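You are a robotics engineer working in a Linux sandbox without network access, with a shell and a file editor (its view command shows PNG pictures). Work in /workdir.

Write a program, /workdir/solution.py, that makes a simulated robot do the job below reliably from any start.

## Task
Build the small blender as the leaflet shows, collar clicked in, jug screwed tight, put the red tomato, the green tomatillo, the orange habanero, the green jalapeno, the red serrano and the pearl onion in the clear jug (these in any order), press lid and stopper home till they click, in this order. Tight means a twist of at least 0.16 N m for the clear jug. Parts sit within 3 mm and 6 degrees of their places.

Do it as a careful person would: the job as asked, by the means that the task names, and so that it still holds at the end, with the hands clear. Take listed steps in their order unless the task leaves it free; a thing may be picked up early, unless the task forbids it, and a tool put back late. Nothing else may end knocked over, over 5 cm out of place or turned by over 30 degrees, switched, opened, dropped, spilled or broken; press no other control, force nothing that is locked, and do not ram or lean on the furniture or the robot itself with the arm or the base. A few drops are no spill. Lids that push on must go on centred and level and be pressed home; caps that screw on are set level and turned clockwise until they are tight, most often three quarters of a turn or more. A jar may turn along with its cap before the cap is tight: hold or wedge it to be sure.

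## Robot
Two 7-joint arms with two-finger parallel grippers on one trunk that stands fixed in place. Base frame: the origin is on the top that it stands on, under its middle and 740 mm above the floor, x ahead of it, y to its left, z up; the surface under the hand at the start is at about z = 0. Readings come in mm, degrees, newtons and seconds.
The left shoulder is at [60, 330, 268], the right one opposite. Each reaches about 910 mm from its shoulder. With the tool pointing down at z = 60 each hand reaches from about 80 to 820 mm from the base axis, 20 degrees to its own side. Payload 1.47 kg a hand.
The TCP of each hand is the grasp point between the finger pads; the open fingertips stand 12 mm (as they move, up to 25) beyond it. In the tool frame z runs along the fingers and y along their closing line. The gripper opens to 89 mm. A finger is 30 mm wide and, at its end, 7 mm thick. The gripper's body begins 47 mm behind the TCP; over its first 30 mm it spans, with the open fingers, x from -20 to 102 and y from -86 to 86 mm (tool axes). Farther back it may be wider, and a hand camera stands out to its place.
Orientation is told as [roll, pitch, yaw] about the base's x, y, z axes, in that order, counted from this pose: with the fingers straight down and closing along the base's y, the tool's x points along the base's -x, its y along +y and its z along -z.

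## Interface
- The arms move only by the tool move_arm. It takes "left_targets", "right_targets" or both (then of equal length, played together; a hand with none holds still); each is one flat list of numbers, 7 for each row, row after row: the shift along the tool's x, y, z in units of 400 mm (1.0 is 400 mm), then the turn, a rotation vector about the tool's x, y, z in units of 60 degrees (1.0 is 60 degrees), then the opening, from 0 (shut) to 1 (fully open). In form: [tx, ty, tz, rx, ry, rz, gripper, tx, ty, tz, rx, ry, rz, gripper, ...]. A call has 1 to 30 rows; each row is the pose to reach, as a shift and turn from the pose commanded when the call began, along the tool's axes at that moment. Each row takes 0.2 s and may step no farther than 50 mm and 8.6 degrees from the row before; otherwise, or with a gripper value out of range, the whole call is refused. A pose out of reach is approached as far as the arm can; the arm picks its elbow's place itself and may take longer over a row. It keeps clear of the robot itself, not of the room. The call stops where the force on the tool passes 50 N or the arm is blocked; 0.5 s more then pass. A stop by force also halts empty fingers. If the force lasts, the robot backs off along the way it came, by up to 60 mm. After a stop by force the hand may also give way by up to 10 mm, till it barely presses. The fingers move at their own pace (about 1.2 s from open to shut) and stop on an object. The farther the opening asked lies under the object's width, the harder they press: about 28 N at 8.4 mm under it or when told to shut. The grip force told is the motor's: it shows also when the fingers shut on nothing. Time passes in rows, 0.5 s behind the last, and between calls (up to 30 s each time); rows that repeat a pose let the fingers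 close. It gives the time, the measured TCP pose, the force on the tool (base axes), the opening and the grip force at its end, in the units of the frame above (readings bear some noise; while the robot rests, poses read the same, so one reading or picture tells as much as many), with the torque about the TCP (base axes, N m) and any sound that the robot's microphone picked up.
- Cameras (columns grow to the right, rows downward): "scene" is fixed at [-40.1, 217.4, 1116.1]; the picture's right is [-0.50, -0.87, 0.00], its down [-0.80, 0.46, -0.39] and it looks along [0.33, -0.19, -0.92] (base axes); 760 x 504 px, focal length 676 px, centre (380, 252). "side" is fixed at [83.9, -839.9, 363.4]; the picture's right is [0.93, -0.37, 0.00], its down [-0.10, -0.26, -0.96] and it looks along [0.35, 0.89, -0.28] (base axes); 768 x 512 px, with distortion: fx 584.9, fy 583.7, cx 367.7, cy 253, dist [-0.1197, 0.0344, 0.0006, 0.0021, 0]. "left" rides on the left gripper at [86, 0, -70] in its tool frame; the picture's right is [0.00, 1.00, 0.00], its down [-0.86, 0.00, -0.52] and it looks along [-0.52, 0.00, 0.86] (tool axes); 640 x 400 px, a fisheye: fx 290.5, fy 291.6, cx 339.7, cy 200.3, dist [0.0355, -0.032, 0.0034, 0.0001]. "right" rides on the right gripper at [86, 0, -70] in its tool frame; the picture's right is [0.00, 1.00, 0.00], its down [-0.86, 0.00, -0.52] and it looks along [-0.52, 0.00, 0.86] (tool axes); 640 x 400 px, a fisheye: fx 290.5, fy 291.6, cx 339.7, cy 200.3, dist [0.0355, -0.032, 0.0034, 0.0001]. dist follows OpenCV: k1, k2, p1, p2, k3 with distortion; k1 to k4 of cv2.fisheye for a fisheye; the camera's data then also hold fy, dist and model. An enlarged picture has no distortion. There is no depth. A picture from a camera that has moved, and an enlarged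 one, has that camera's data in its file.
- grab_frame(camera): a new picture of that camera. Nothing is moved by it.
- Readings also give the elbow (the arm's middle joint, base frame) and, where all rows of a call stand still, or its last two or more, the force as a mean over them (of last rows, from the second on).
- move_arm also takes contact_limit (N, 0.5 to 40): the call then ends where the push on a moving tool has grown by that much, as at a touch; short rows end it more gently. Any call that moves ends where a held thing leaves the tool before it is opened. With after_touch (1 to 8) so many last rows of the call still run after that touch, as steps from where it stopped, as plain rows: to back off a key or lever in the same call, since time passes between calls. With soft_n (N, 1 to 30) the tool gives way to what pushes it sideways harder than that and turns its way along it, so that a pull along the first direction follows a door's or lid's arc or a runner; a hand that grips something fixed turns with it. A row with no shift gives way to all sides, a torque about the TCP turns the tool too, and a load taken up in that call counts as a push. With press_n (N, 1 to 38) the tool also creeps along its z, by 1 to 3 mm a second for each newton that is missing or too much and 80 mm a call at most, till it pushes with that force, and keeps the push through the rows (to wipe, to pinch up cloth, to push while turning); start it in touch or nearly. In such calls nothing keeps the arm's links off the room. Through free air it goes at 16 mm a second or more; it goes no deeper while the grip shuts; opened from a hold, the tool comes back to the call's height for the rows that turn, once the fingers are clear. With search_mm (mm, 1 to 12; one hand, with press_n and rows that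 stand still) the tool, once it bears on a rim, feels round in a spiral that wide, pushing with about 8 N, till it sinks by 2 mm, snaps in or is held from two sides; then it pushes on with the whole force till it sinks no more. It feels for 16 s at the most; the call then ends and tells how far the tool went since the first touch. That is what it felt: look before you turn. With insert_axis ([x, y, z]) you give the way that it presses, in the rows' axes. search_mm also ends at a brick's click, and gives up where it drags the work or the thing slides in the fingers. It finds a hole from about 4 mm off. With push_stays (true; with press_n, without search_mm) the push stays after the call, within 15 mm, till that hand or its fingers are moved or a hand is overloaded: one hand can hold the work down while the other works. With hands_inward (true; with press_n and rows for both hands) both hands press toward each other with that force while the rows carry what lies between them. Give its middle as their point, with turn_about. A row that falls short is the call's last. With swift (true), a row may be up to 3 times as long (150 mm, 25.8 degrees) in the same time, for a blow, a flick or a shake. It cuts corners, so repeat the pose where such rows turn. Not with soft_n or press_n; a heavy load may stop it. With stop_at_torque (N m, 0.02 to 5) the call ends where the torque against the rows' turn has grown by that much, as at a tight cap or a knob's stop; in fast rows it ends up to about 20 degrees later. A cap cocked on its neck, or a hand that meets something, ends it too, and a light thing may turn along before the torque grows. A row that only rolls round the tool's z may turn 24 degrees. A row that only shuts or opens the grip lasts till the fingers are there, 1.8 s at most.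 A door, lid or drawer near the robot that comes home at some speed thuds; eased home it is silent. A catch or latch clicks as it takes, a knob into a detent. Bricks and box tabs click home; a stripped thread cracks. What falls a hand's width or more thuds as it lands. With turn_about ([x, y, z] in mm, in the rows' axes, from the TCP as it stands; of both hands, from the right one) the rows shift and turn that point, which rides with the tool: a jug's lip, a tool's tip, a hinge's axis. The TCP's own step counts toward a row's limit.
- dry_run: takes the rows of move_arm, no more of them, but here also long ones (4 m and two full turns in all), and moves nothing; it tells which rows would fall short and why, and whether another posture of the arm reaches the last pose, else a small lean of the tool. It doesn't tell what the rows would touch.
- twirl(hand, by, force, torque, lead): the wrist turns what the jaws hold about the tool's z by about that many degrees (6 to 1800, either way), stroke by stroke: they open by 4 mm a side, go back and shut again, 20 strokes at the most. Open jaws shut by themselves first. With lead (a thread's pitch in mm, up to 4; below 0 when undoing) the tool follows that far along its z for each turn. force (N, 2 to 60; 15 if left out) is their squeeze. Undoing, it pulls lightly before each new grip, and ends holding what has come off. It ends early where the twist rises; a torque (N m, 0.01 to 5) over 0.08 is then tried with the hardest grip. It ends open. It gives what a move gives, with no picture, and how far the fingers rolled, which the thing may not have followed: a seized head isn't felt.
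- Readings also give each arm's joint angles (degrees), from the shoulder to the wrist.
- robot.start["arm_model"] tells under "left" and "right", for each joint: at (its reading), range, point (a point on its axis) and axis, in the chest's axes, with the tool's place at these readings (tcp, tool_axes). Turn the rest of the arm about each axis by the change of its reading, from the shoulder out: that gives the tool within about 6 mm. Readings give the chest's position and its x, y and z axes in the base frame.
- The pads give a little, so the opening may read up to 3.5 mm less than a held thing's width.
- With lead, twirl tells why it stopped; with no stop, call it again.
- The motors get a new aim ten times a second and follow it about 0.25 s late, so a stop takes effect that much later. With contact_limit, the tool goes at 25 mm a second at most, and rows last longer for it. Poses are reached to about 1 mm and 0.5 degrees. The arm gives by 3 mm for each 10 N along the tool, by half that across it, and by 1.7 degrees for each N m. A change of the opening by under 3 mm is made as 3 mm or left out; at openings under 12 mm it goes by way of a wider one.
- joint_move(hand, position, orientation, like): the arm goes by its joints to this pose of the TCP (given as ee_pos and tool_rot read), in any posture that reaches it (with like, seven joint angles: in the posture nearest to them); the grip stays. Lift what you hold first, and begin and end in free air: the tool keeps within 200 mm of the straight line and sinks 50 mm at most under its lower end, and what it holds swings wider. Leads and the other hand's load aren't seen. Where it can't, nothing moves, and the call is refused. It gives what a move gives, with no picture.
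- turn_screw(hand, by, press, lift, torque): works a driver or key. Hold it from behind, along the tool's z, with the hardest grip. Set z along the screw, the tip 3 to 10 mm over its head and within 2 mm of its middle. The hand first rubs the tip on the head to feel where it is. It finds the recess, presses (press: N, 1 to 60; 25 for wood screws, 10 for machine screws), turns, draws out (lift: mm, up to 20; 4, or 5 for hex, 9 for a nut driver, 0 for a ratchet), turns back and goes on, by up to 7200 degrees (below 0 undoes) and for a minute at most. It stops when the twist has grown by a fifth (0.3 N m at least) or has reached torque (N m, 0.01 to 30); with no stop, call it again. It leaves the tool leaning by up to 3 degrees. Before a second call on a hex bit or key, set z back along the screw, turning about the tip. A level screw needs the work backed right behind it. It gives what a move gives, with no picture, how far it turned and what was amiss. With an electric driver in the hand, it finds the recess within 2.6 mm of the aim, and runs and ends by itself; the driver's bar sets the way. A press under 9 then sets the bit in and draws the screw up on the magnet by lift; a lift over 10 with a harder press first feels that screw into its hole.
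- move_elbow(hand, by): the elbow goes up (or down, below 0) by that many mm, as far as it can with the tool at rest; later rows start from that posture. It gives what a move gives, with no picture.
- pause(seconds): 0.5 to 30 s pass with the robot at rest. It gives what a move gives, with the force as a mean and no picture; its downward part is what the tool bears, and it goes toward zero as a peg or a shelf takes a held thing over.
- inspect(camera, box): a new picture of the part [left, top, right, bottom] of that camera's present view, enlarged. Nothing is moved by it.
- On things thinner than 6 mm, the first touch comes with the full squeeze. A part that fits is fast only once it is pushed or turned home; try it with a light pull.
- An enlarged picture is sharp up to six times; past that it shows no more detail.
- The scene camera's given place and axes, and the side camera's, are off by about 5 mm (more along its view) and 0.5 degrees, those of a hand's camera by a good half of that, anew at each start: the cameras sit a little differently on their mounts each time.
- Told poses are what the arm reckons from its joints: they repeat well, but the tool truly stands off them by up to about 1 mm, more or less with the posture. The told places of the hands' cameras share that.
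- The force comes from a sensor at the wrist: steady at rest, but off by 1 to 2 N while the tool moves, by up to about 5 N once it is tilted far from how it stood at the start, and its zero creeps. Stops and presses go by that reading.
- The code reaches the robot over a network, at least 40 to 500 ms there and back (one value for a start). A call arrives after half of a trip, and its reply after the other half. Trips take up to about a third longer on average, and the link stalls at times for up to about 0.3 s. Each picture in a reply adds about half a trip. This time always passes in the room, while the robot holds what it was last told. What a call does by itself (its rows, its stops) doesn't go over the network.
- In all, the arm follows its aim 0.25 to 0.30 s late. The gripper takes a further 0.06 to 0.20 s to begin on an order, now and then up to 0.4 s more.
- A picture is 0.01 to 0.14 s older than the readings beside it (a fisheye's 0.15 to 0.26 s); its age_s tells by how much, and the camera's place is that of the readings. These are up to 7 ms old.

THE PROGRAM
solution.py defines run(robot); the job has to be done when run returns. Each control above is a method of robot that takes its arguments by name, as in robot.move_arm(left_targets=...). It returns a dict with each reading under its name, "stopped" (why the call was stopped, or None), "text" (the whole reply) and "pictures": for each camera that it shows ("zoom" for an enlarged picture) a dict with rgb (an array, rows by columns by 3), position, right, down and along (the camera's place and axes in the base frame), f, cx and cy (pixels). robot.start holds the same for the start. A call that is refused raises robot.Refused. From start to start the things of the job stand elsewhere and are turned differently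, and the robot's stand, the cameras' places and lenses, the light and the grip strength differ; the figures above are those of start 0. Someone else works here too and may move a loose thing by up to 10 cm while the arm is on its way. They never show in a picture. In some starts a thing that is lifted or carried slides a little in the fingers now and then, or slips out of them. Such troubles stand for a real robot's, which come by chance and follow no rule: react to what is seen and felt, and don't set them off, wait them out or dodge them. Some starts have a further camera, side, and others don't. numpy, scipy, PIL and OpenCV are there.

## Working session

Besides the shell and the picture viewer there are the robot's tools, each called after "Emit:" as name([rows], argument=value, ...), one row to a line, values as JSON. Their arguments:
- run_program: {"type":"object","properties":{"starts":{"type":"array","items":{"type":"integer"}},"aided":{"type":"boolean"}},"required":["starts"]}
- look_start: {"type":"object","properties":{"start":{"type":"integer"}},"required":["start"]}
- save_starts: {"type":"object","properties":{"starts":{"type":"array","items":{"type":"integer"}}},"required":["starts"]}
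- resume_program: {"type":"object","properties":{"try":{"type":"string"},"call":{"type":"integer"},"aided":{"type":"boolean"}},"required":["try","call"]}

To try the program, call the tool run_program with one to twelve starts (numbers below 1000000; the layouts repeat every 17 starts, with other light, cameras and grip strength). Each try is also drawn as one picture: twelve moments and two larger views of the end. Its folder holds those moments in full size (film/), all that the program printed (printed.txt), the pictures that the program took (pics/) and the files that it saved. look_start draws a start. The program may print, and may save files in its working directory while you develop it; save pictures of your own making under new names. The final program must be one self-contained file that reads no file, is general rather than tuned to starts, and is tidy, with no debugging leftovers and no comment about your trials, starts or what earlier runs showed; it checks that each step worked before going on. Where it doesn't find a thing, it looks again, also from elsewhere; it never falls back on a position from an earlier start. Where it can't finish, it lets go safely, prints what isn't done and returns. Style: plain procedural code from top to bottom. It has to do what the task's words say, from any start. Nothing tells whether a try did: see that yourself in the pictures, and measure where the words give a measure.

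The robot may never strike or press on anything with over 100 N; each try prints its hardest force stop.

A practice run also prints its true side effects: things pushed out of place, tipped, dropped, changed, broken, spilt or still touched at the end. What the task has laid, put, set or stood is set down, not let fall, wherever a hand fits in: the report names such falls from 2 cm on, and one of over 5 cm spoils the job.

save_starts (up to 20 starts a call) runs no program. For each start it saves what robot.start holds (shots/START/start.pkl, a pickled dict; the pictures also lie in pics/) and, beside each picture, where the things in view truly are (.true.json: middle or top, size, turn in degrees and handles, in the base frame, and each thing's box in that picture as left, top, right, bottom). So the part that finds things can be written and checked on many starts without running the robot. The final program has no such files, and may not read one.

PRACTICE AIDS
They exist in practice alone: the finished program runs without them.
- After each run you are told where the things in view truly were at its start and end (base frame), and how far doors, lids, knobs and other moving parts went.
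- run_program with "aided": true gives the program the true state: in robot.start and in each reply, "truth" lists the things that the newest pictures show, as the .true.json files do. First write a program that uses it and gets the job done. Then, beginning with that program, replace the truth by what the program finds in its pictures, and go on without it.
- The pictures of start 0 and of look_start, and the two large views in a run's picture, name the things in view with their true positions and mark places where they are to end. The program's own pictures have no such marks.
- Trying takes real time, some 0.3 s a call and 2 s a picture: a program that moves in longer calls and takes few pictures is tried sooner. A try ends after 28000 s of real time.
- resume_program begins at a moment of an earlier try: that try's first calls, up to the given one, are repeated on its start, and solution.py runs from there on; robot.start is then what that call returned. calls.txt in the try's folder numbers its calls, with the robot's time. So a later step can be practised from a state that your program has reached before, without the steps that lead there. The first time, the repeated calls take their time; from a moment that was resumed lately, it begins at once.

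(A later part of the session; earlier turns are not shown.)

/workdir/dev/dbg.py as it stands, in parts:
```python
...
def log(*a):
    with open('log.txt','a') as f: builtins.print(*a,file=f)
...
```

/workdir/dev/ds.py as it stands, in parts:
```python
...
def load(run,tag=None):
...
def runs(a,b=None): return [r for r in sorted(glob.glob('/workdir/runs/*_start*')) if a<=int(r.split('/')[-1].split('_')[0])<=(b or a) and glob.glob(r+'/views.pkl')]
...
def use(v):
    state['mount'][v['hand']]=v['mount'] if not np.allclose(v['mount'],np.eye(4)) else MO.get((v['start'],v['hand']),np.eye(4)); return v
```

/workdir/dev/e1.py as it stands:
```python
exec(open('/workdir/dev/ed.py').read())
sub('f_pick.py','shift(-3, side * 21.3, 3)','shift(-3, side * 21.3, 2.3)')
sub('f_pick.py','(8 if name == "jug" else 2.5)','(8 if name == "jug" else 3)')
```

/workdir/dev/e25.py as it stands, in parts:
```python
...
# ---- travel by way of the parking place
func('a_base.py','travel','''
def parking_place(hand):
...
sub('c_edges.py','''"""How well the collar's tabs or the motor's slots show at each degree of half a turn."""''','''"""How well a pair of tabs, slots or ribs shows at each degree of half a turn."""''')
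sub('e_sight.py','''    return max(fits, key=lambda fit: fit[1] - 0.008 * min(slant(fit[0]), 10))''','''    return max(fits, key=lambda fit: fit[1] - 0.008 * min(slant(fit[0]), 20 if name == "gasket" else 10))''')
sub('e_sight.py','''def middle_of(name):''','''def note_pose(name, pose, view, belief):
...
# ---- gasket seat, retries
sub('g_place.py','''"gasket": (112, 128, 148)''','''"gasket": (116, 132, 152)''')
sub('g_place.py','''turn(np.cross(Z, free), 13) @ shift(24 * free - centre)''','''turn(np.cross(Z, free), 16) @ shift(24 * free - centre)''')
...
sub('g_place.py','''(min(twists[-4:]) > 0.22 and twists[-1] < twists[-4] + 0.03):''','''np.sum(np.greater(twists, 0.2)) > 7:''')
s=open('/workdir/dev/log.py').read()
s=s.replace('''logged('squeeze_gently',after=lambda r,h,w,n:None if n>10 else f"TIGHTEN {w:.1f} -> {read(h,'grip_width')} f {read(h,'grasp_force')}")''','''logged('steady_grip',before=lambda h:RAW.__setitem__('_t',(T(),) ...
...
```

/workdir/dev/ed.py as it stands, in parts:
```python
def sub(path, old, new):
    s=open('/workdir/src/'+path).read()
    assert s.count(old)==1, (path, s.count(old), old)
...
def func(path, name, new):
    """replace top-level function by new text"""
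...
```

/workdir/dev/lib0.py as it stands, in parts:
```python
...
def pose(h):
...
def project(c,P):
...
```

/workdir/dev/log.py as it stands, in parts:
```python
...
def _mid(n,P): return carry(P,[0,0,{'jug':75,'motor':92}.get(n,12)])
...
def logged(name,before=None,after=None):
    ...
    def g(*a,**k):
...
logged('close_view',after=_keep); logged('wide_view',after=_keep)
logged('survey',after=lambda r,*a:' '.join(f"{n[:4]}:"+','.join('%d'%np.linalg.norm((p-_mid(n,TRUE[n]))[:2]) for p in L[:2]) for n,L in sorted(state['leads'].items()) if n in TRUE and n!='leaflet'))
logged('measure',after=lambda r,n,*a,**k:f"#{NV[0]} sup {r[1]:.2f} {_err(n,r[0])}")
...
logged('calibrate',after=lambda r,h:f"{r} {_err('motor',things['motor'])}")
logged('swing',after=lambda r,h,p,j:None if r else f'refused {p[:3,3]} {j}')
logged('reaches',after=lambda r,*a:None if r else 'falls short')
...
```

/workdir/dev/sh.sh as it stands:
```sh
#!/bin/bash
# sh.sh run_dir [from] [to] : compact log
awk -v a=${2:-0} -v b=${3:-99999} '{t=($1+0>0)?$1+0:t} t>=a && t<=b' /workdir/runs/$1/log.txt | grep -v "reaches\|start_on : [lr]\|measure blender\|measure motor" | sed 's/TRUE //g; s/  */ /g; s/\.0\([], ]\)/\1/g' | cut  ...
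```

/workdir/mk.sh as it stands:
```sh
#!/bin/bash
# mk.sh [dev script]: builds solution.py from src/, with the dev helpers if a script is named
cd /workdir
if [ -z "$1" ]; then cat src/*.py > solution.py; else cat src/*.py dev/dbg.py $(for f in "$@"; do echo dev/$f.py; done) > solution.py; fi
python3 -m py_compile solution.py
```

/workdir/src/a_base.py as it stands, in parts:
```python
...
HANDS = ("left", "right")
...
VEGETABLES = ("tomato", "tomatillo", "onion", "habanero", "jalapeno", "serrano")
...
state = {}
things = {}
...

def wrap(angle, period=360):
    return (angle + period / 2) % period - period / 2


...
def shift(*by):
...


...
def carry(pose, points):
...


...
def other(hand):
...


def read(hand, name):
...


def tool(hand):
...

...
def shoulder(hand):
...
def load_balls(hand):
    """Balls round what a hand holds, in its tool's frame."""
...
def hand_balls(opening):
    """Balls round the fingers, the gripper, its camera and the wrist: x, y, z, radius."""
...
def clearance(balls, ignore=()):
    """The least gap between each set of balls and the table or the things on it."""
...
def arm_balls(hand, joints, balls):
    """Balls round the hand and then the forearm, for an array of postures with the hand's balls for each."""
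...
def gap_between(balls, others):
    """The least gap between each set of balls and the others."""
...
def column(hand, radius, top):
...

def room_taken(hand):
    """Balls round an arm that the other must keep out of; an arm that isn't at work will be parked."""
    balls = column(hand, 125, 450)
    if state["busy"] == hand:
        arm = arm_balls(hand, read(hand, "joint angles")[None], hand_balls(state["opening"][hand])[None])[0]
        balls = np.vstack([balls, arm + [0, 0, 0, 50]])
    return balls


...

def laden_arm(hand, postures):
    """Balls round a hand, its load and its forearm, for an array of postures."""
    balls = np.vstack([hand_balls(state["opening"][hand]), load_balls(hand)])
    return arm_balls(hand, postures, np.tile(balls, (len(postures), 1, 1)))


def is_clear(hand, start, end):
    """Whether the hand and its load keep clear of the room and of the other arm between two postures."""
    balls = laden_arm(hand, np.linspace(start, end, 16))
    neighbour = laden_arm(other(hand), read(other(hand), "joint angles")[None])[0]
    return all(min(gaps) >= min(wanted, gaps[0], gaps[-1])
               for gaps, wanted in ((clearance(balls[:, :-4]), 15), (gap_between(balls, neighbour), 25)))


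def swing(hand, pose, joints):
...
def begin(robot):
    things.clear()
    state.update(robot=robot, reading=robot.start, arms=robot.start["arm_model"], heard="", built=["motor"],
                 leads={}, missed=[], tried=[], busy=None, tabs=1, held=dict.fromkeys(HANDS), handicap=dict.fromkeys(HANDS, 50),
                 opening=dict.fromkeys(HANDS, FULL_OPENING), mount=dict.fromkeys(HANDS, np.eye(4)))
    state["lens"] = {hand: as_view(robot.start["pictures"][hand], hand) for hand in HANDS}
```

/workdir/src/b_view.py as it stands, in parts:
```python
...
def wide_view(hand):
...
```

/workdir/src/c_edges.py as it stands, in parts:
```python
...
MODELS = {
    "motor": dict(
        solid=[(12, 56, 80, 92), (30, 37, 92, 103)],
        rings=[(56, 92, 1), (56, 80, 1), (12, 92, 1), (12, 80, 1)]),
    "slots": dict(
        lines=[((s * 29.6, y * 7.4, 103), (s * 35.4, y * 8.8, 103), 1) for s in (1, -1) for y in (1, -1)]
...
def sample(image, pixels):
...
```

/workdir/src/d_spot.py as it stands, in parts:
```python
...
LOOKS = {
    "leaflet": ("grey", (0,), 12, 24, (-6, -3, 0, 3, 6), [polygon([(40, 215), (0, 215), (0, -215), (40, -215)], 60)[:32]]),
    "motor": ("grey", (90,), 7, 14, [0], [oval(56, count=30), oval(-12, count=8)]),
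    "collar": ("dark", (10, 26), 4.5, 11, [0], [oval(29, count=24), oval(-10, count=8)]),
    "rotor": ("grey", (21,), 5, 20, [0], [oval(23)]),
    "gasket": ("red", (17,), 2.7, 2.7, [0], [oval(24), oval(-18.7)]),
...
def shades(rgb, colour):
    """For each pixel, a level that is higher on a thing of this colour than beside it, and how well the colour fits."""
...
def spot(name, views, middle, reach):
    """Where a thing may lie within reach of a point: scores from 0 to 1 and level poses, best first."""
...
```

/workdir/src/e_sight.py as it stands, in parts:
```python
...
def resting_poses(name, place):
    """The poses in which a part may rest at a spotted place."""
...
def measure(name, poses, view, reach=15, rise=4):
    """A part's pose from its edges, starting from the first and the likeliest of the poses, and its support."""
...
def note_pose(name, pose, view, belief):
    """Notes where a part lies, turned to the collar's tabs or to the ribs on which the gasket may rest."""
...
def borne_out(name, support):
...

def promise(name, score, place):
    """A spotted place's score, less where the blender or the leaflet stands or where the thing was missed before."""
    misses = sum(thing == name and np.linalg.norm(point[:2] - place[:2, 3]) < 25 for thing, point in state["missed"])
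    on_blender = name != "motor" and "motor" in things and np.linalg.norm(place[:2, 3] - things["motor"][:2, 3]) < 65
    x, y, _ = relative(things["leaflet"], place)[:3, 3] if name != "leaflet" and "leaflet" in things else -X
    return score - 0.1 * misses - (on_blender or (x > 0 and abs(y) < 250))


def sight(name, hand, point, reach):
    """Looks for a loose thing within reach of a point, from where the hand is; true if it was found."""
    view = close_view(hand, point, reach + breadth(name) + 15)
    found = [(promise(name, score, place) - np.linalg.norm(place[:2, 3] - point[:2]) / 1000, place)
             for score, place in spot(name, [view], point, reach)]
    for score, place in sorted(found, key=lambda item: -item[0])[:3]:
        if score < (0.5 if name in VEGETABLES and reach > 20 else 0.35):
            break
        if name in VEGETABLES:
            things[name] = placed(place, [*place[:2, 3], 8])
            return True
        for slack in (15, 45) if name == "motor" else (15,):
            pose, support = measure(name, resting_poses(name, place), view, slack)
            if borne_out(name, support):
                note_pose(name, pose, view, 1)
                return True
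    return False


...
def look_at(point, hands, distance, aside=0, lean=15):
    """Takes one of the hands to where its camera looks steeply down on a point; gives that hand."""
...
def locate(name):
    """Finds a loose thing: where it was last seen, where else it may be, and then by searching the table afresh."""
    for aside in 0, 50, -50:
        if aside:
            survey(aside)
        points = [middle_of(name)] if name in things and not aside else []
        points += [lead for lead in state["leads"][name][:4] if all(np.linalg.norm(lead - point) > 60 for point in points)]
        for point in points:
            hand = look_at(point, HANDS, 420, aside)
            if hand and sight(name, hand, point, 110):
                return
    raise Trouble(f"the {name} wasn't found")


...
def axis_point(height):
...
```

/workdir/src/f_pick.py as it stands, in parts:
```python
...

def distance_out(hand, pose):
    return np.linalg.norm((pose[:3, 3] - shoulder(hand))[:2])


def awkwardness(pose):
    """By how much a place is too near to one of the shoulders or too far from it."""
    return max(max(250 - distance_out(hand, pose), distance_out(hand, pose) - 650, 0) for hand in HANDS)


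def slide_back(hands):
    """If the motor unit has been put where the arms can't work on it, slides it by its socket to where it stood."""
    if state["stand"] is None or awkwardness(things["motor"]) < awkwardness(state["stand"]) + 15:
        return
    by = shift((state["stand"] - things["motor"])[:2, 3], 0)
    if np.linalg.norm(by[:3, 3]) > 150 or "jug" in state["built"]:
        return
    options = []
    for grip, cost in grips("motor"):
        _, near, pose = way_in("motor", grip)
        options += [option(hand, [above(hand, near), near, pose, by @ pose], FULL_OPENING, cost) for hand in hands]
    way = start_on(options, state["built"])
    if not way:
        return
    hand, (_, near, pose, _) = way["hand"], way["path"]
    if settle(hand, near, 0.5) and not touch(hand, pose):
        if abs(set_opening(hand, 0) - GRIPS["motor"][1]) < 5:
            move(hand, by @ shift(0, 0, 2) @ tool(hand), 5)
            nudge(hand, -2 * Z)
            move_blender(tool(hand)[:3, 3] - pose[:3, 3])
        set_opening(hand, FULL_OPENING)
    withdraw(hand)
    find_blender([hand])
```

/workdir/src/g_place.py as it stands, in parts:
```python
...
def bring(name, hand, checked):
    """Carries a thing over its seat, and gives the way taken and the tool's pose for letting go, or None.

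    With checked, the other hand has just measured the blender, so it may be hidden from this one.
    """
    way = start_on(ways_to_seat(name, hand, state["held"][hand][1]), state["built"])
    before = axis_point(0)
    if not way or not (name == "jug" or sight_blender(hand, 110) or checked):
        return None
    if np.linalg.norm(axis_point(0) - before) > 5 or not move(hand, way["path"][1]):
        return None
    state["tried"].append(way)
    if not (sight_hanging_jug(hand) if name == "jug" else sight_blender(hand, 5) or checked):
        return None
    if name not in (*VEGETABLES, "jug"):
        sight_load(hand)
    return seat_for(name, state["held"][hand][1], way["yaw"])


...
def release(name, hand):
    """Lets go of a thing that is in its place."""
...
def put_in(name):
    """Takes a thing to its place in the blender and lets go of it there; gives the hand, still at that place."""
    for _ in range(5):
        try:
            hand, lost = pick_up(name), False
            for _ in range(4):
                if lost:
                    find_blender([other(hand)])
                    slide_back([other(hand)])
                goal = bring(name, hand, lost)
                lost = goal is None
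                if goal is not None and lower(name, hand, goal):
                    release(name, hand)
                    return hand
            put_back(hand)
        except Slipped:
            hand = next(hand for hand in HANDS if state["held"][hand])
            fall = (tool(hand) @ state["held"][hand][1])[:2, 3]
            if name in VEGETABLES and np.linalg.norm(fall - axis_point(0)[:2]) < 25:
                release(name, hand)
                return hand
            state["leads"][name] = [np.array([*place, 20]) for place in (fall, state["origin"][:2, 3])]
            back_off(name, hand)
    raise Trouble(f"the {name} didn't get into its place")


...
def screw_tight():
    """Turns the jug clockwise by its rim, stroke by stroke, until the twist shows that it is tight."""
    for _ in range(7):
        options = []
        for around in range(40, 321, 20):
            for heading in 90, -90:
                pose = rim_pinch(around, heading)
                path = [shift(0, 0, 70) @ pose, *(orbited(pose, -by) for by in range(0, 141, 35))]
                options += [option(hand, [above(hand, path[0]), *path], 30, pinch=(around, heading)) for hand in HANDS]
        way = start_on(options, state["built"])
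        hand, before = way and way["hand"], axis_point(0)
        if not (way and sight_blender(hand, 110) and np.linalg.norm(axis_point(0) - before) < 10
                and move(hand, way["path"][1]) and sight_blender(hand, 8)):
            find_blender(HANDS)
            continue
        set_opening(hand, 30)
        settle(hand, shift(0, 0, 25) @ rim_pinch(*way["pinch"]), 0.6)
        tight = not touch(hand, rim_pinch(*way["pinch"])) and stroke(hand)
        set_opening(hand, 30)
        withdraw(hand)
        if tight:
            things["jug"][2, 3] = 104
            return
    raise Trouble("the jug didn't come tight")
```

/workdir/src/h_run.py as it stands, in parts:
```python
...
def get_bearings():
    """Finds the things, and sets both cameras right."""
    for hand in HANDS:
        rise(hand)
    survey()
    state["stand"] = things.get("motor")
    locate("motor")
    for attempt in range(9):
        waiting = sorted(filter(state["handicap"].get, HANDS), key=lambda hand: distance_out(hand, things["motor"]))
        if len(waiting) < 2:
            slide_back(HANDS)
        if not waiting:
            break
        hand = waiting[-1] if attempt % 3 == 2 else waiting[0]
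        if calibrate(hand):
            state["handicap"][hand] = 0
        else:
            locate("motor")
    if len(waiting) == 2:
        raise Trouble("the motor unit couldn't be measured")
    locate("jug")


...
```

```bash
cd /workdir && ls -la runs/*/views.pkl 2>/dev/null | awk '{print $5,$9}'; ls -la my | head -40; du -sh runs shots; df -h /workdir | tail -1
```

```text
20659548 runs/032_start0/views.pkl
21831789 runs/033_start3/views.pkl
14647237 runs/033_start5/views.pkl
18934967 runs/033_start6/views.pkl
19296214 runs/033_start9/views.pkl
13582694 runs/034_start1/views.pkl
13360359 runs/034_start10/views.pkl
14635895 runs/034_start11/views.pkl
19625013 runs/034_start12/views.pkl
16790773 runs/034_start13/views.pkl
14274027 runs/034_start14/views.pkl
18708388 runs/034_start15/views.pkl
15994339 runs/034_start16/views.pkl
13958531 runs/034_start2/views.pkl
14864665 runs/034_start4/views.pkl
14155409 runs/034_start7/views.pkl
17791742 runs/034_start8/views.pkl
15837898 runs/035_start1/views.pkl
23555443 runs/035_start4/views.pkl
22278519 runs/036_start1/views.pkl
16339638 runs/036_start4/views.pkl
22059727 runs/036_start6/views.pkl
17803814 runs/036_start9/views.pkl
30309558 runs/037_start4/views.pkl
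6607213 runs/038_start4/views.pkl
9546910 runs/039_start0/views.pkl
37907045 runs/039_start10/views.pkl
35762422 runs/039_start11/views.pkl
10174628 runs/039_start14/views.pkl
35253117 runs/039_start3/views.pkl
24446806 runs/039_start5/views.pkl
526222 runs/040_start0/views.pkl
2870457 runs/041_start0/views.pkl
6033792 runs/042_start6/views.pkl
20899501 runs/043_start0/views.pkl
39252089 runs/043_start1/views.pkl
36624046 runs/043_start2/views.pkl
40233269 runs/043_start4/views.pkl
15044762 runs/043_start5/views.pkl
40046294 runs/043_start9/views.pkl
39284063 runs/044_start24/views.pkl
22729122 runs/044_start27/views.pkl
21018651 runs/044_start35/views.pkl
40825451 runs/044_start5/views.pkl
37862259 runs/048_start0/views.pkl
39078971 runs/048_start27/views.pkl
39634755 runs/048_start29/views.pkl
12802825 runs/048_start55/views.pkl
37809846 runs/048_start57/views.pkl
35319800 runs/049_start126/views.pkl
38450939 runs/049_start64/views.pkl
total 21616
drwxr-xr-x  2 agent agent    4096 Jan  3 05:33 .
drwxr-xr-x 15 agent agent    4096 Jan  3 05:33 ..
-rw-r--r--  1 agent agent 1671087 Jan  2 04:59 a.png
-rw-r--r--  1 agent agent 2944421 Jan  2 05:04 all_scene.png
-rw-r--r--  1 agent agent 1629184 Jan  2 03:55 b.png
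-rw-r--r--  1 agent agent   23846 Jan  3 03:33 cols.pkl
-rw-r--r--  1 agent agent 3349095 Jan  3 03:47 m1.png
-rw-r--r--  1 agent agent 2411188 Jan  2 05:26 m2.png
-rw-r--r--  1 agent agent    5777 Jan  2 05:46 mounts.pkl
-rw-r--r--  1 agent agent 3586241 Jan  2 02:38 scenes0.png
-rw-r--r--  1 agent agent 3513491 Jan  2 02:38 scenes1.png
-rw-r--r--  1 agent agent 2979001 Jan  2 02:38 scenes2.png
2.3G	runs
94M	shots
/dev/vda        252G  3.9G   78G   5% /
```

```bash
cd /workdir && W=170 dev/sh.sh 049_start55 0 110; echo ...; W=170 dev/sh.sh 049_start55 315 530 | grep -v "touch\|settle"; echo; W=170 dev/sh.sh 049_start111 318 385
```

```text
 31 survey : coll:3,572 gask:3,723 haba:5,661 jala:3,453 jug:716,894 lid:3 moto:352,3 onio:4,502 roto:1,622 serr:4,443 stop:5,438 toma:3,178 toma:4,555
 43 sight motor left: #7 False err [ 91.94 340.17 -0. ] tilt 0.0/0 yaw -1
 63 solve_mount : 0.12
 63 calibrate left: True err [ 0.55 -0.35 -0. ] tilt 0.0/0 yaw 0
 86 solve_mount : 0.08
 86 calibrate right: True err [ 0.36 -0.73 -0. ] tilt 0.0/0 yaw 0
 92 measure jug: #15 sup 0.25 ctr-err [-169.6 -700.76 -6.76] yaw 129 tilt 86.3/85
 92 measure jug: #15 sup 0.40 ctr-err [-139.33 -737.69 1.92] yaw 36 tilt 82.4/85
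 100 measure collar: #16 sup 0.88 err [ 1.53 -0.17 -0.85] tilt 0.3/0 yaw -71
 109 measure collar: #17 sup 0.92 err [ 0.95 0.31 -0.12] tilt 0.1/0 yaw -71
...
 318 measure gasket: #32 sup 0.67 err [-0.02 0.02 -0.58] tilt 2.9/4
 318 sight_gasket left: z 100.4 tilt 2.9 gasket [325, 79, 103] yaw -136 tilt 4 z [99, 107]
 318 fit_gasket : done gasket [325, 79, 103] yaw -136 tilt 4 z [99, 107]
 326 measure jug: #33 sup 0.20 ctr-err [-132.96 -754.74 -2.96] yaw 24 tilt 85.8/85
 326 measure jug: #33 sup 0.23 ctr-err [-192.82 -726.63 -9.81] yaw 132 tilt 84.1/85
 326 measure jug: #33 sup 0.23 ctr-err [-182.45 -721.95 -3.12] yaw 112 tilt 85.8/85
 326 sight jug right: #33 False ctr-err [-139.33 -737.69 0.92] yaw 36 tilt 82.4/85
 333 measure jug: #34 sup 0.24 ctr-err [ -88.6 -883.14 -6.6 ] yaw 112 tilt 87.6/85
 333 measure jug: #34 sup 0.27 ctr-err [-127.62 -877.24 -1.53] yaw -139 tilt 85.4/85
 333 measure jug: #34 sup 0.26 ctr-err [ -24.54 -821.25 -2.28] yaw -56 tilt 83.5/85
 333 sight jug right: #34 False ctr-err [-139.33 -737.69 0.92] yaw 36 tilt 82.4/85
 340 measure jug: #35 sup 0.41 ctr-err [ -1.81 -794.01 -5.5 ] yaw 32 tilt 91.5/85
 348 measure jug: #36 sup 0.21 ctr-err [ -7.18 -797.5 -6.47] yaw 32 tilt 91.0/85
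BACKOFF 348 jug [ 470.4 -445.8 189.2] 88.7 0 jug [431, 444, 45] yaw 2 tilt 85 z [-43, 133]
 359 measure jug: #37 sup 0.41 ctr-err [ -12.85 -800.1 -4.16] yaw -60 tilt 91.2/85
 370 measure jug: #38 sup 0.20 ctr-err [ -11.62 -795.09 -3.73] yaw -60 tilt 91.3/85
BACKOFF 370.5 jug [ 494.4 -284.8 191.2] 88.7 0 jug [431, 444, 45] yaw 2 tilt 85 z [-43, 133]
 385 measure jug: #39 sup 0.27 ctr-err [ 24.43 -760.2 2.79] yaw 36 tilt 89.9/85
 385 sight jug right: #39 False ctr-err [ -12.85 -800.1 -4.16] yaw -60 tilt 91.2/85
 389 measure jug: #40 sup 0.25 ctr-err [-170.05 -700.65 -6.05] yaw 129 tilt 86.2/85
 389 measure jug: #40 sup 0.41 ctr-err [-139.25 -737.82 0.34] yaw 36 tilt 82.5/85
 403 measure jug: #41 sup 0.21 ctr-err [-129.01 -728.2 0.54] yaw 36 tilt 83.7/85
BACKOFF 402.6 jug [ 251.8 -209.1 201.6] 88.7 0 jug [431, 444, 45] yaw 2 tilt 85 z [-43, 133]
 417 measure jug: #42 sup 0.21 ctr-err [-167.27 -778.09 -1.45] yaw -155 tilt 84.0/85
 417 measure jug: #42 sup 0.25 ctr-err [-184.75 -721.72 -3.4 ] yaw 111 tilt 84.1/85
 417 measure jug: #42 sup 0.24 ctr-err [-188.82 -725.66 -4.81] yaw 133 tilt 82.7/85
 417 sight jug right: #42 False ctr-err [-139.25 -737.82 0.34] yaw 36 tilt 82.5/85
 423 measure jug: #43 sup 0.24 ctr-err [ -87.89 -883.32 -2.4 ] yaw 112 tilt 88.5/85
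 423 measure jug: #43 sup 0.28 ctr-err [-127.83 -877.27 -1.38] yaw -139 tilt 85.4/85
 423 measure jug: #43 sup 0.27 ctr-err [ -82.32 -864.53 -2.04] yaw 127 tilt 91.0/85
 423 sight jug right: #43 False ctr-err [-139.25 -737.82 0.34] yaw 36 tilt 82.5/85
 430 measure jug: #44 sup 0.29 ctr-err [ -39.6 -828.31 -4.64] yaw 123 tilt 84.6/85
 430 measure jug: #44 sup 0.26 ctr-err [ -25.33 -839.15 -0.07] yaw -13 tilt 90.8/85
 430 measure jug: #44 sup 0.43 ctr-err [ -1.75 -793.67 -6.49] yaw 32 tilt 91.4/85
 434 swing right: refused [ 423.77 -441.64 400. ] [-25.17 43.68 1.06 39.19 19.97 162.31 -97.32]
 436 swing right: refused [ 423.77 -441.64 400. ] [-25.17 43.68 1.06 39.19 19.97 162.31 -97.32]
 436 travel right: NO TRAVEL
 436 swing right: refused [ 423.77 -441.64 400. ] [-25.17 43.69 1.07 39.19 19.99 162.31 82.71]
 439 swing right: refused [ 423.77 -441.64 400. ] [-25.17 43.69 1.07 39.19 19.99 162.31 82.71]
 439 travel right: NO TRAVEL
 439 swing right: refused [ 428.64 -438.59 400. ] [ -19.27 45.91 0.46 31.75 7.21 163.93 -107.14]
 441 swing right: refused [ 428.64 -438.59 400. ] [ -19.27 45.91 0.46 31.75 7.21 163.93 -107.14]
 441 travel right: NO TRAVEL
 441 swing right: refused [ 428.64 -438.59 400. ] [-19.26 45.92 0.46 31.75 7.23 163.92 72.89]
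 443 swing right: refused [ 428.64 -438.59 400. ] [-19.26 45.92 0.46 31.75 7.23 163.92 72.89]
 443 travel right: NO TRAVEL
 450 measure jug: #45 sup 0.41 ctr-err [ -0.76 -791.97 -5.4 ] yaw 31 tilt 88.8/85
 458 gripped jug w=0 f=21.9 rel [837.8 223.9 127.3]
 458 take jug right: False w=0 f=21.9 jug [431, 444, 45] yaw 2 tilt 85 z [-43, 133]
BACKOFF 458.3 jug [ 430.6 -431.2 93.1] 0 21.9 jug [431, 444, 45] yaw 2 tilt 85 z [-43, 133]
 470 measure jug: #46 sup 0.27 ctr-err [ 24.14 -762.29 1.28] yaw 38 tilt 86.8/85
 470 sight jug right: #46 False ctr-err [ -0.76 -791.97 -5.4 ] yaw 31 tilt 88.8/85
 474 measure jug: #47 sup 0.25 ctr-err [-170.03 -700.96 -9.32] yaw 129 tilt 85.9/85
 474 measure jug: #47 sup 0.28 ctr-err [-142.73 -734.98 -7.27] yaw 37 tilt 83.5/85
 474 sight jug right: #47 False ctr-err [ -0.76 -791.97 -5.4 ] yaw 31 tilt 88.8/85
 480 measure jug: #48 sup 0.24 ctr-err [ -57.69 -849.42 -5.11] yaw 116 tilt 90.1/85
 480 measure jug: #48 sup 0.28 ctr-err [-128. -877.4 -1.63] yaw -139 tilt 85.4/85
 480 measure jug: #48 sup 0.27 ctr-err [ -84.47 -863.66 -3.74] yaw 123 tilt 85.0/85
 480 sight jug right: #48 False ctr-err [ -0.76 -791.97 -5.4 ] yaw 31 tilt 88.8/85
 485 measure jug: #49 sup 0.23 ctr-err [-168.46 -782.43 -6.06] yaw -157 tilt 83.3/85
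 485 measure jug: #49 sup 0.23 ctr-err [-172.67 -719.84 -4.46] yaw 116 tilt 90.0/85
 485 measure jug: #49 sup 0.26 ctr-err [-189.29 -733. 0.34] yaw 127 tilt 89.0/85
 485 sight jug right: #49 False ctr-err [ -0.76 -791.97 -5.4 ] yaw 31 tilt 88.8/85
 515 survey : coll:169,408 gask:255,473 haba:2,849 jala:1,438 jug:18,846 lid:1 moto:472,3 onio:1,742 roto:243,433 serr:2,165 stop:1,431 toma:3,177 toma:2,168
 526 measure jug: #56 sup 0.56 ctr-err [2.4 1.21 1.05] yaw -0 tilt 84.5/85

 before ctr-err [ 0.92 1.88 -1.23] yaw -1 tilt 0.3/2 foot [ 1.53 -0.74 130.01] motor err [ 0.55 -0.29 0. ] tilt 0.0/0 yaw 1 jug [328, -225, 206] yaw 17 tilt 2 z [129, 283
 328 swing left: refused [ 140.01 -133.45 275.52] [ 88.22 -13. 3.28 130.95 -39.39 50.99 -96.03]
 328 travel left: NO TRAVEL
 328 swing left: refused [ 128.65 -126.89 252.81] [109.85 -0.33 1.65 143.26 -93.77 80.88 142.86]
 328 swing left: refused [234.99 10.43 450. ] [ 92.27 -27.51 6.38 128.93 -63.56 95.27 97.38]
 328 travel left: NO TRAVEL
 328 swing left: refused [170.39 -93.85 275.52] [ 74.59 -25.89 6.82 145.06 -30.27 35.4 -122.51]
 328 swing left: refused [218.77 -35.07 450. ] [ 69.72 -28.53 3.52 114.61 -12.99 74.61 -91.96]
 328 travel left: NO TRAVEL
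 328 swing left: refused [305.58 -24.74 252.81] [ 38.66 -17.16 -8.92 159.77 110.6 66.22 -146.55]
 328 swing left: refused [241.39 -21.2 450. ] [ 39.58 -29.82 -7.58 130.42 63.31 81.16 -13.44]
 328 swing left: refused [292.39 -43.9 450. ] [ 42.29 -30.81 -8.77 138.6 82.26 64.6 -72.87]
 342 swing left: refused [297.67 529.26 397.9 ] [-40. -30.46 -0. 117.07 0. 93.38 -0. ]
 342 swing left: refused [410.64 184.39 450. ] [ 6.18 -33.12 -7.51 125.58 45.01 77.63 -50.64]
 342 swing left: refused [357.39 35.95 450. ] [ 32.7 -37.43 -10.37 140.6 72.68 58.76 -86.14]
 342 swing left: refused [384.87 393.36 450. ] [-22.12 -28.14 -2.88 109.77 18.95 95.61 -19.63]
 342 swing left: refused [297.67 529.26 397.9 ] [-40. -30.46 -0. 117.07 0. 93.38 -0. ]
 342 travel left: NO TRAVEL
 342 locate_foot : gap 0.11 moved [-0.27 -0.73 -1.01]
 342 sight_hanging_jug right: True ctr-err [ 1. -0.27 -0.39] yaw -1 tilt 1.6/2 foot [ 3.48 -2.41 129.28] motor err [ 0.55 -0.29 0. ] tilt 0.0/0 yaw 1 jug [328, -225, 205]
 342 bring jug right: True
 [move_arm t=344.4 stop=None reach=True heard=None]
 344 settle right: foot [ 0.42 -0.46 128.04]
 344 lower jug right: False
 before ctr-err [ 0.68 -1.47 -0.56] yaw -1 tilt 0.1/0 foot [ -0.95 0.22 129.76] motor err [ 0.55 -0.29 0. ] tilt 0.0/0 yaw 1 jug [316, -247, 205] yaw -58 tilt 0 z [130, 2
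 371 locate_foot : gap 0.29 moved [-0.33 -1.33 -0.57]
 371 sight_hanging_jug right: True ctr-err [ 0.57 -3.2 -1.55] yaw -0 tilt 1.3/0 foot [ -1.55 0.08 129.28] motor err [ 0.55 -0.29 0. ] tilt 0.0/0 yaw 1 jug [316, -247, 205
 371 bring jug right: True
 376 settle right: foot [ -0.04 0.02 114.9 ]
 378 touch right: True short [ 0.7 -0.6 5.5] F [ 0.8 -5.1 0.6] [ 0.27 0.26 108.14]jug [318, -246, 184] yaw -59 tilt 1 z [109, 260]
 381 orbit right: -20 tw -0.08 F [ 0.1 -1.9 -0. ] z 254.2 rel 40 m -119 [302, -227] foot 109 tilt 0
 383 orbit right: -20 tw -0.21 F [-1. -2.2 0.6] z 253.8 rel 20 m -119 [302, -227] foot 108 tilt 0
 [move_arm t=385.2 stop=stopped in row 5 (right hand): the torque grew by the amount asked; th reach=False heard=None]
 385 orbit right: -11 tw -0.14 F [-0.6 -0.4 -0.1] z 253.5 rel 8 m -119 [302, -227] foot 108 tilt 0
```

```bash
cd /workdir && cat > dev/t50.py <<'EOF'
exec(open('/workdir/dev/ds.py').read())
from multiprocessing import Pool
def handle(pose, view):
    points=np.vstack([np.linspace(a,b,3) for a,b,*_ in MODELS['jug']['tubes']])
    level, fits = shades(sample(view["rgb"], project(view, carry(pose, points))[None]).astype(np.float32), "teal")
    return np.mean(fits*np.minimum(level,1))
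def one(r):
    out=[]
    for v in load(r,'sight(_closely)? jug'):
        use(v); t=v['raw']['jug']
        if t['tilt']<60 or 'jug' not in v['things']: continue
        P=v['things']['jug']
        if v['tag'].startswith('sight_c'): fits=[measure('jug',[P],v,7)]
        else: fits=[measure('jug',resting_poses('jug',p),v) for s,p in spot('jug',[v],carry(P,75*Z),110)[:1]]
        for p,s in fits: out.append(f"{r[-11:]} {v['tag'][:9]} sup {s:.2f} err {np.linalg.norm((carry(p,[23,0,74.7])-t['centre'])[:2]):.0f} handle {handle(p,v):.2f}")
    return out
with Pool(2) as p: print('\n'.join(sum(p.map(one,runs(39,49),1),[])))
EOF
time OMP_NUM_THREADS=1 python3 dev/t50.py
```

```text
/039_start0 sight jug sup 0.70 err 1 handle 1.00
039_start10 sight jug sup 0.68 err 1 handle 1.00
039_start10 sight jug sup 0.67 err 1 handle 1.00
039_start10 sight_clo sup 0.62 err 0 handle 0.89
039_start10 sight jug sup 0.68 err 1 handle 1.00
039_start10 sight_clo sup 0.71 err 1 handle 1.00
039_start11 sight jug sup 0.62 err 4 handle 1.00
039_start11 sight jug sup 0.68 err 2 handle 1.00
039_start11 sight_clo sup 0.59 err 3 handle 1.00
039_start14 sight jug sup 0.66 err 2 handle 1.00
/039_start3 sight jug sup 0.64 err 2 handle 0.63
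/039_start3 sight jug sup 0.65 err 3 handle 0.63
/039_start3 sight_clo sup 0.58 err 1 handle 0.00
/039_start3 sight jug sup 0.63 err 2 handle 0.63
/039_start3 sight_clo sup 0.60 err 1 handle 0.00
/039_start3 sight jug sup 0.64 err 2 handle 0.63
/039_start3 sight_clo sup 0.60 err 1 handle 0.00
/039_start3 sight jug sup 0.63 err 2 handle 0.44
/039_start3 sight_clo sup 0.62 err 2 handle 0.00
/039_start3 sight jug sup 0.66 err 2 handle 0.52
/039_start3 sight_clo sup 0.60 err 2 handle 0.00
/039_start5 sight jug sup 0.61 err 1 handle 0.89
/042_start6 sight jug sup 0.67 err 1 handle 0.44
/042_start6 sight_clo sup 0.57 err 1 handle 0.33
/043_start0 sight jug sup 0.73 err 2 handle 1.00
/043_start1 sight jug sup 0.68 err 2 handle 1.00
/043_start1 sight jug sup 0.68 err 1 handle 1.00
/043_start1 sight_clo sup 0.62 err 2 handle 0.56
/043_start2 sight jug sup 0.65 err 2 handle 0.56
/043_start2 sight jug sup 0.65 err 2 handle 0.56
/043_start2 sight_clo sup 0.60 err 2 handle 1.00
/043_start4 sight jug sup 0.61 err 2 handle 1.00
/043_start4 sight jug sup 0.61 err 2 handle 1.00
/043_start4 sight_clo sup 0.70 err 2 handle 1.00
/043_start5 sight jug sup 0.50 err 3 handle 0.44
/043_start9 sight jug sup 0.68 err 2 handle 1.00
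/043_start9 sight jug sup 0.68 err 3 handle 1.00
/043_start9 sight_clo sup 0.69 err 2 handle 1.00
044_start24 sight jug sup 0.67 err 1 handle 0.89
044_start24 sight jug sup 0.68 err 2 handle 0.89
044_start24 sight_clo sup 0.61 err 2 handle 0.78
044_start27 sight jug sup 0.66 err 1 handle 1.00
044_start35 sight jug sup 0.64 err 2 handle 1.00
/044_start5 sight jug sup 0.51 err 3 handle 0.49
/044_start5 sight jug sup 0.47 err 3 handle 0.51
/044_start5 sight_clo sup 0.27 err 15 handle 0.04
/044_start5 sight jug sup 0.50 err 3 handle 0.50
/044_start5 sight_clo sup 0.46 err 2 handle 1.00
/048_start0 sight jug sup 0.72 err 2 handle 1.00
/048_start0 sight jug sup 0.79 err 1 handle 1.00
/048_start0 sight_clo sup 0.49 err 1 handle 0.43
048_start27 sight jug sup 0.66 err 1 handle 1.00
048_start27 sight jug sup 0.67 err 1 handle 1.00
048_start27 sight_clo sup 0.65 err 0 handle 1.00
048_start29 sight jug sup 0.70 err 2 handle 1.00
048_start29 sight jug sup 0.75 err 1 handle 1.00
048_start29 sight_clo sup 0.58 err 1 handle 0.44
048_start57 sight jug sup 0.60 err 3 handle 0.44
048_start57 sight jug sup 0.57 err 1 handle 0.44
048_start57 sight_clo sup 0.58 err 2 handle 0.02
49_start126 sight jug sup 0.68 err 2 handle 0.89
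49_start126 sight jug sup 0.70 err 2 handle 0.89
49_start126 sight_clo sup 0.52 err 2 handle 0.78
049_start64 sight jug sup 0.61 err 3 handle 0.70
049_start64 sight jug sup 0.59 err 3 handle 0.71
049_start64 sight_clo sup 0.43 err 3 handle 0.44
real	0m22.646s
user	0m39.977s
sys	0m3.682s
```

```bash
cd /workdir && cat > dev/e30.py <<'EOF'
exec(open('/workdir/dev/ed.py').read())
sub('e_sight.py','''def promise(name, score, place):''','''def shows_handle(pose, view):
    """Whether the picture is teal where a jug in that pose has its handle."""
    points = np.vstack([np.linspace(start, end, 3) for start, end, *_ in MODELS["jug"]["tubes"]])
    level, fits = shades(sample(view["rgb"], project(view, carry(pose, points))[None]).astype(np.float32), "teal")
    return np.mean(fits * np.minimum(level, 1)) > 0.25


def promise(name, score, place):''')
sub('e_sight.py','''            if borne_out(name, support):
                note_pose(name, pose, view, 1)''','''            if borne_out(name, support) and (name != "jug" or shows_handle(pose, view)):
                note_pose(name, pose, view, 1)''')
func('e_sight.py','survey','''
def leads(name):
    """The places where a thing may lie, the likeliest first."""
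    found = [(promise(name, score, place), place) for score, place in state["spotted"][name]]
    return [place for score, place in sorted(found, key=lambda item: -item[0]) if score > 0.25]


def assume(name):
    """Takes a thing that hasn't been seen from close by to lie at its likeliest place."""
    if name not in things and leads(name):
        things[name] = resting_poses(name, leads(name)[0])[0] if name in MODELS else leads(name)[0]


def survey(aside=0):
    """Looks over the whole table and notes, for each thing, the places where it may lie."""
    views = []
    for hand, side in zip(HANDS, (1, -1)):
        for x, y in (390, 430), (210, 470), (270, 90):
            if look_at(np.array([x, side * y + aside, 0.0]), [hand], 540, aside):
                views.append(wide_view(hand))
    state["spotted"] = {name: spot(name, views, np.array([360, -60]), np.array([290, 760])) for name in LOOKS}
    assume("leaflet")
''')
sub('e_sight.py','''        points += [lead for lead in state["leads"][name][:4] if all(np.linalg.norm(lead - point) > 60 for point in points)]
''','''        points += [lead[:3, 3] for lead in leads(name)[:5] if not points or apart(lead[:3, 3], points[0]) > 60]
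''')
sub('e_sight.py','''    misses = sum(thing == name and np.linalg.norm(point[:2] - place[:2, 3]) < 25 for thing, point in state["missed"])
    on_blender = name != "motor" and "motor" in things and np.linalg.norm(place[:2, 3] - things["motor"][:2, 3]) < 65
''','''    misses = sum(thing == name and apart(point, place[:, 3]) < 25 for thing, point in state["missed"])
    on_blender = name != "motor" and "motor" in things and apart(place[:, 3], axis_point(0)) < 65
''')
sub('e_sight.py','np.linalg.norm(place[:2, 3] - point[:2]) / 1000','apart(place[:, 3], point) / 1000')
sub('a_base.py','''def wrap(angle''','''def apart(point, another):
    """The level distance between two points."""
    return np.linalg.norm(point[:2] - another[:2])


def wrap(angle''')
sub('a_base.py','''                 leads={}, missed=[], tried=[], busy=None, tabs=1, held=dict.fromkeys(HANDS), handicap=dict.fromkeys(HANDS, 50),
''','''                 missed=[], tried=[], busy=None, tabs=1, held=dict.fromkeys(HANDS), handicap=dict.fromkeys(HANDS, 50),
''')
sub('g_place.py','''            fall = (tool(hand) @ state["held"][hand][1])[:2, 3]
            if name in VEGETABLES and np.linalg.norm(fall - axis_point(0)[:2]) < 25:
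                release(name, hand)
                return hand
            state["leads"][name] = [np.array([*place, 20]) for place in (fall, state["origin"][:2, 3])]
''','''            fall = (tool(hand) @ state["held"][hand][1])[:2, 3]
            if name in VEGETABLES and apart(fall, axis_point(0)) < 25:
                release(name, hand)
                return hand
            state["spotted"][name] = [(2, shift(place, 20)) for place in (fall, state["origin"][:2, 3])]
''')
sub('g_place.py','if np.linalg.norm(axis_point(0) - before) > 5 or','if apart(axis_point(0), before) > 5 or')
sub('g_place.py','np.linalg.norm(axis_point(0) - before) < 10','apart(axis_point(0), before) < 10')
sub('h_run.py','''    survey()
    state["stand"] = things.get("motor")
    locate("motor")
''','''    survey()
    stands = leads("motor")
    locate("motor")
    state["stand"] = min(stands or [things["motor"]], key=lambda place: apart(place[:, 3], axis_point(0)))
    for name in LOOKS:
        assume(name)
''')
sub('h_run.py','distance_out(hand, things["motor"]))','apart(shoulder(hand), axis_point(0)))')
func('f_pick.py','distance_out','')
sub('f_pick.py','''    return max(max(250 - distance_out(hand, pose), distance_out(hand, pose) - 650, 0) for hand in HANDS)
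''','''    distances = [apart(pose[:, 3], shoulder(hand)) for hand in HANDS]
    return max(250 - min(distances), max(distances) - 650, 0)
''')
sub('f_pick.py','if state["stand"] is None or awkwardness','if awkwardness')
func('a_base.py','laden_arm','')
func('a_base.py','is_clear','''
def is_clear(hand, start, end):
    """Whether the hand and its load keep clear of the room and of the other arm between two postures."""
    balls = np.vstack([hand_balls(state["opening"][hand]), load_balls(hand)])
    balls = arm_balls(hand, np.linspace(start, end, 16), np.tile(balls, (16, 1, 1)))
    margins = (clearance(balls[:, :-4]), 15), (gap_between(balls, arm_now(other(hand))), 0)
    return all(min(gaps) >= min(wanted, gaps[0], gaps[-1]) for gaps, wanted in margins)
''')
func('a_base.py','room_taken','''
def arm_now(hand):
    return arm_balls(hand, read(hand, "joint angles")[None], hand_balls(state["opening"][hand])[None])[0]


def room_taken(hand):
    """Balls round an arm that the other must keep out of; an arm that isn't at work will be parked."""
    balls = column(hand, 125, 450)
    return np.vstack([balls, arm_now(hand) + [0, 0, 0, 50]]) if state["busy"] == hand else balls
''')
s=open('/workdir/dev/log.py').read()
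s=s.replace("""','.join('%d'%np.linalg.norm((p-_mid(n,TRUE[n]))[:2]) for p in L[:2]) for n,L in sorted(state['leads'].items())""","""','.join('%d'%np.linalg.norm((p[:3,3]-_mid(n,TRUE[n]))[:2]) for p in leads(n)[:2]) for n in sorted(state['spotted'])""")
s=s.replace("""logged('swing',after=lambda r,h,p,j:None if r else f'refused {p[:3,3]} {j}')""","""def _gaps(h,p,j):
    b=np.vstack([hand_balls(state["opening"][h]), load_balls(h)]); j0=read(h,'joint angles')
    b=arm_balls(h,np.linspace(j0,j,16),np.tile(b,(16,1,1))); c,g=clearance(b[:,:-4]),gap_between(b,arm_now(other(h)))
    RAW['_g']=(g.min(),f"room {c[0]:.0f}/{c.min():.0f}/{c[-1]:.0f} arm {g[0]:.0f}/{g.min():.0f}/{g[-1]:.0f} from {j0.round().astype(int).tolist()} to {j.round().astype(int).tolist()} other {read(other(h),'joint angles').round().astype(int).tolist()}")
logged('swing',before=_gaps,after=lambda r,h,p,j:None if r and RAW['_g'][0]>25 else f"{'near' if r else 'refused'} {RAW['_g'][1]}")""")
open('/workdir/dev/log.py','w').write(s)
EOF
python3 dev/e30.py && ./mk.sh log && grep -n "leads\|spotted\|distance_out" src/*.py
```

```text
src/e_sight.py:11:    """The poses in which a part may rest at a spotted place."""
src/e_sight.py:80:    """A spotted place's score, less where the blender or the leaflet stands or where the thing was missed before."""
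src/e_sight.py:128:def leads(name):
src/e_sight.py:130:    found = [(promise(name, score, place), place) for score, place in state["spotted"][name]]
src/e_sight.py:136:    if name not in things and leads(name):
src/e_sight.py:137:        things[name] = resting_poses(name, leads(name)[0])[0] if name in MODELS else leads(name)[0]
src/e_sight.py:147:    state["spotted"] = {name: spot(name, views, np.array([360, -60]), np.array([290, 760])) for name in LOOKS}
src/e_sight.py:157:        points += [lead[:3, 3] for lead in leads(name)[:5] if not points or apart(lead[:3, 3], points[0]) > 60]
src/g_place.py:126:            state["spotted"][name] = [(2, shift(place, 20)) for place in (fall, state["origin"][:2, 3])]
src/h_run.py:10:    stands = leads("motor")
```

```bash
cd /workdir && cp -r src src_050 && rm -rf src_039 src_043
```

```text
(no output)
```

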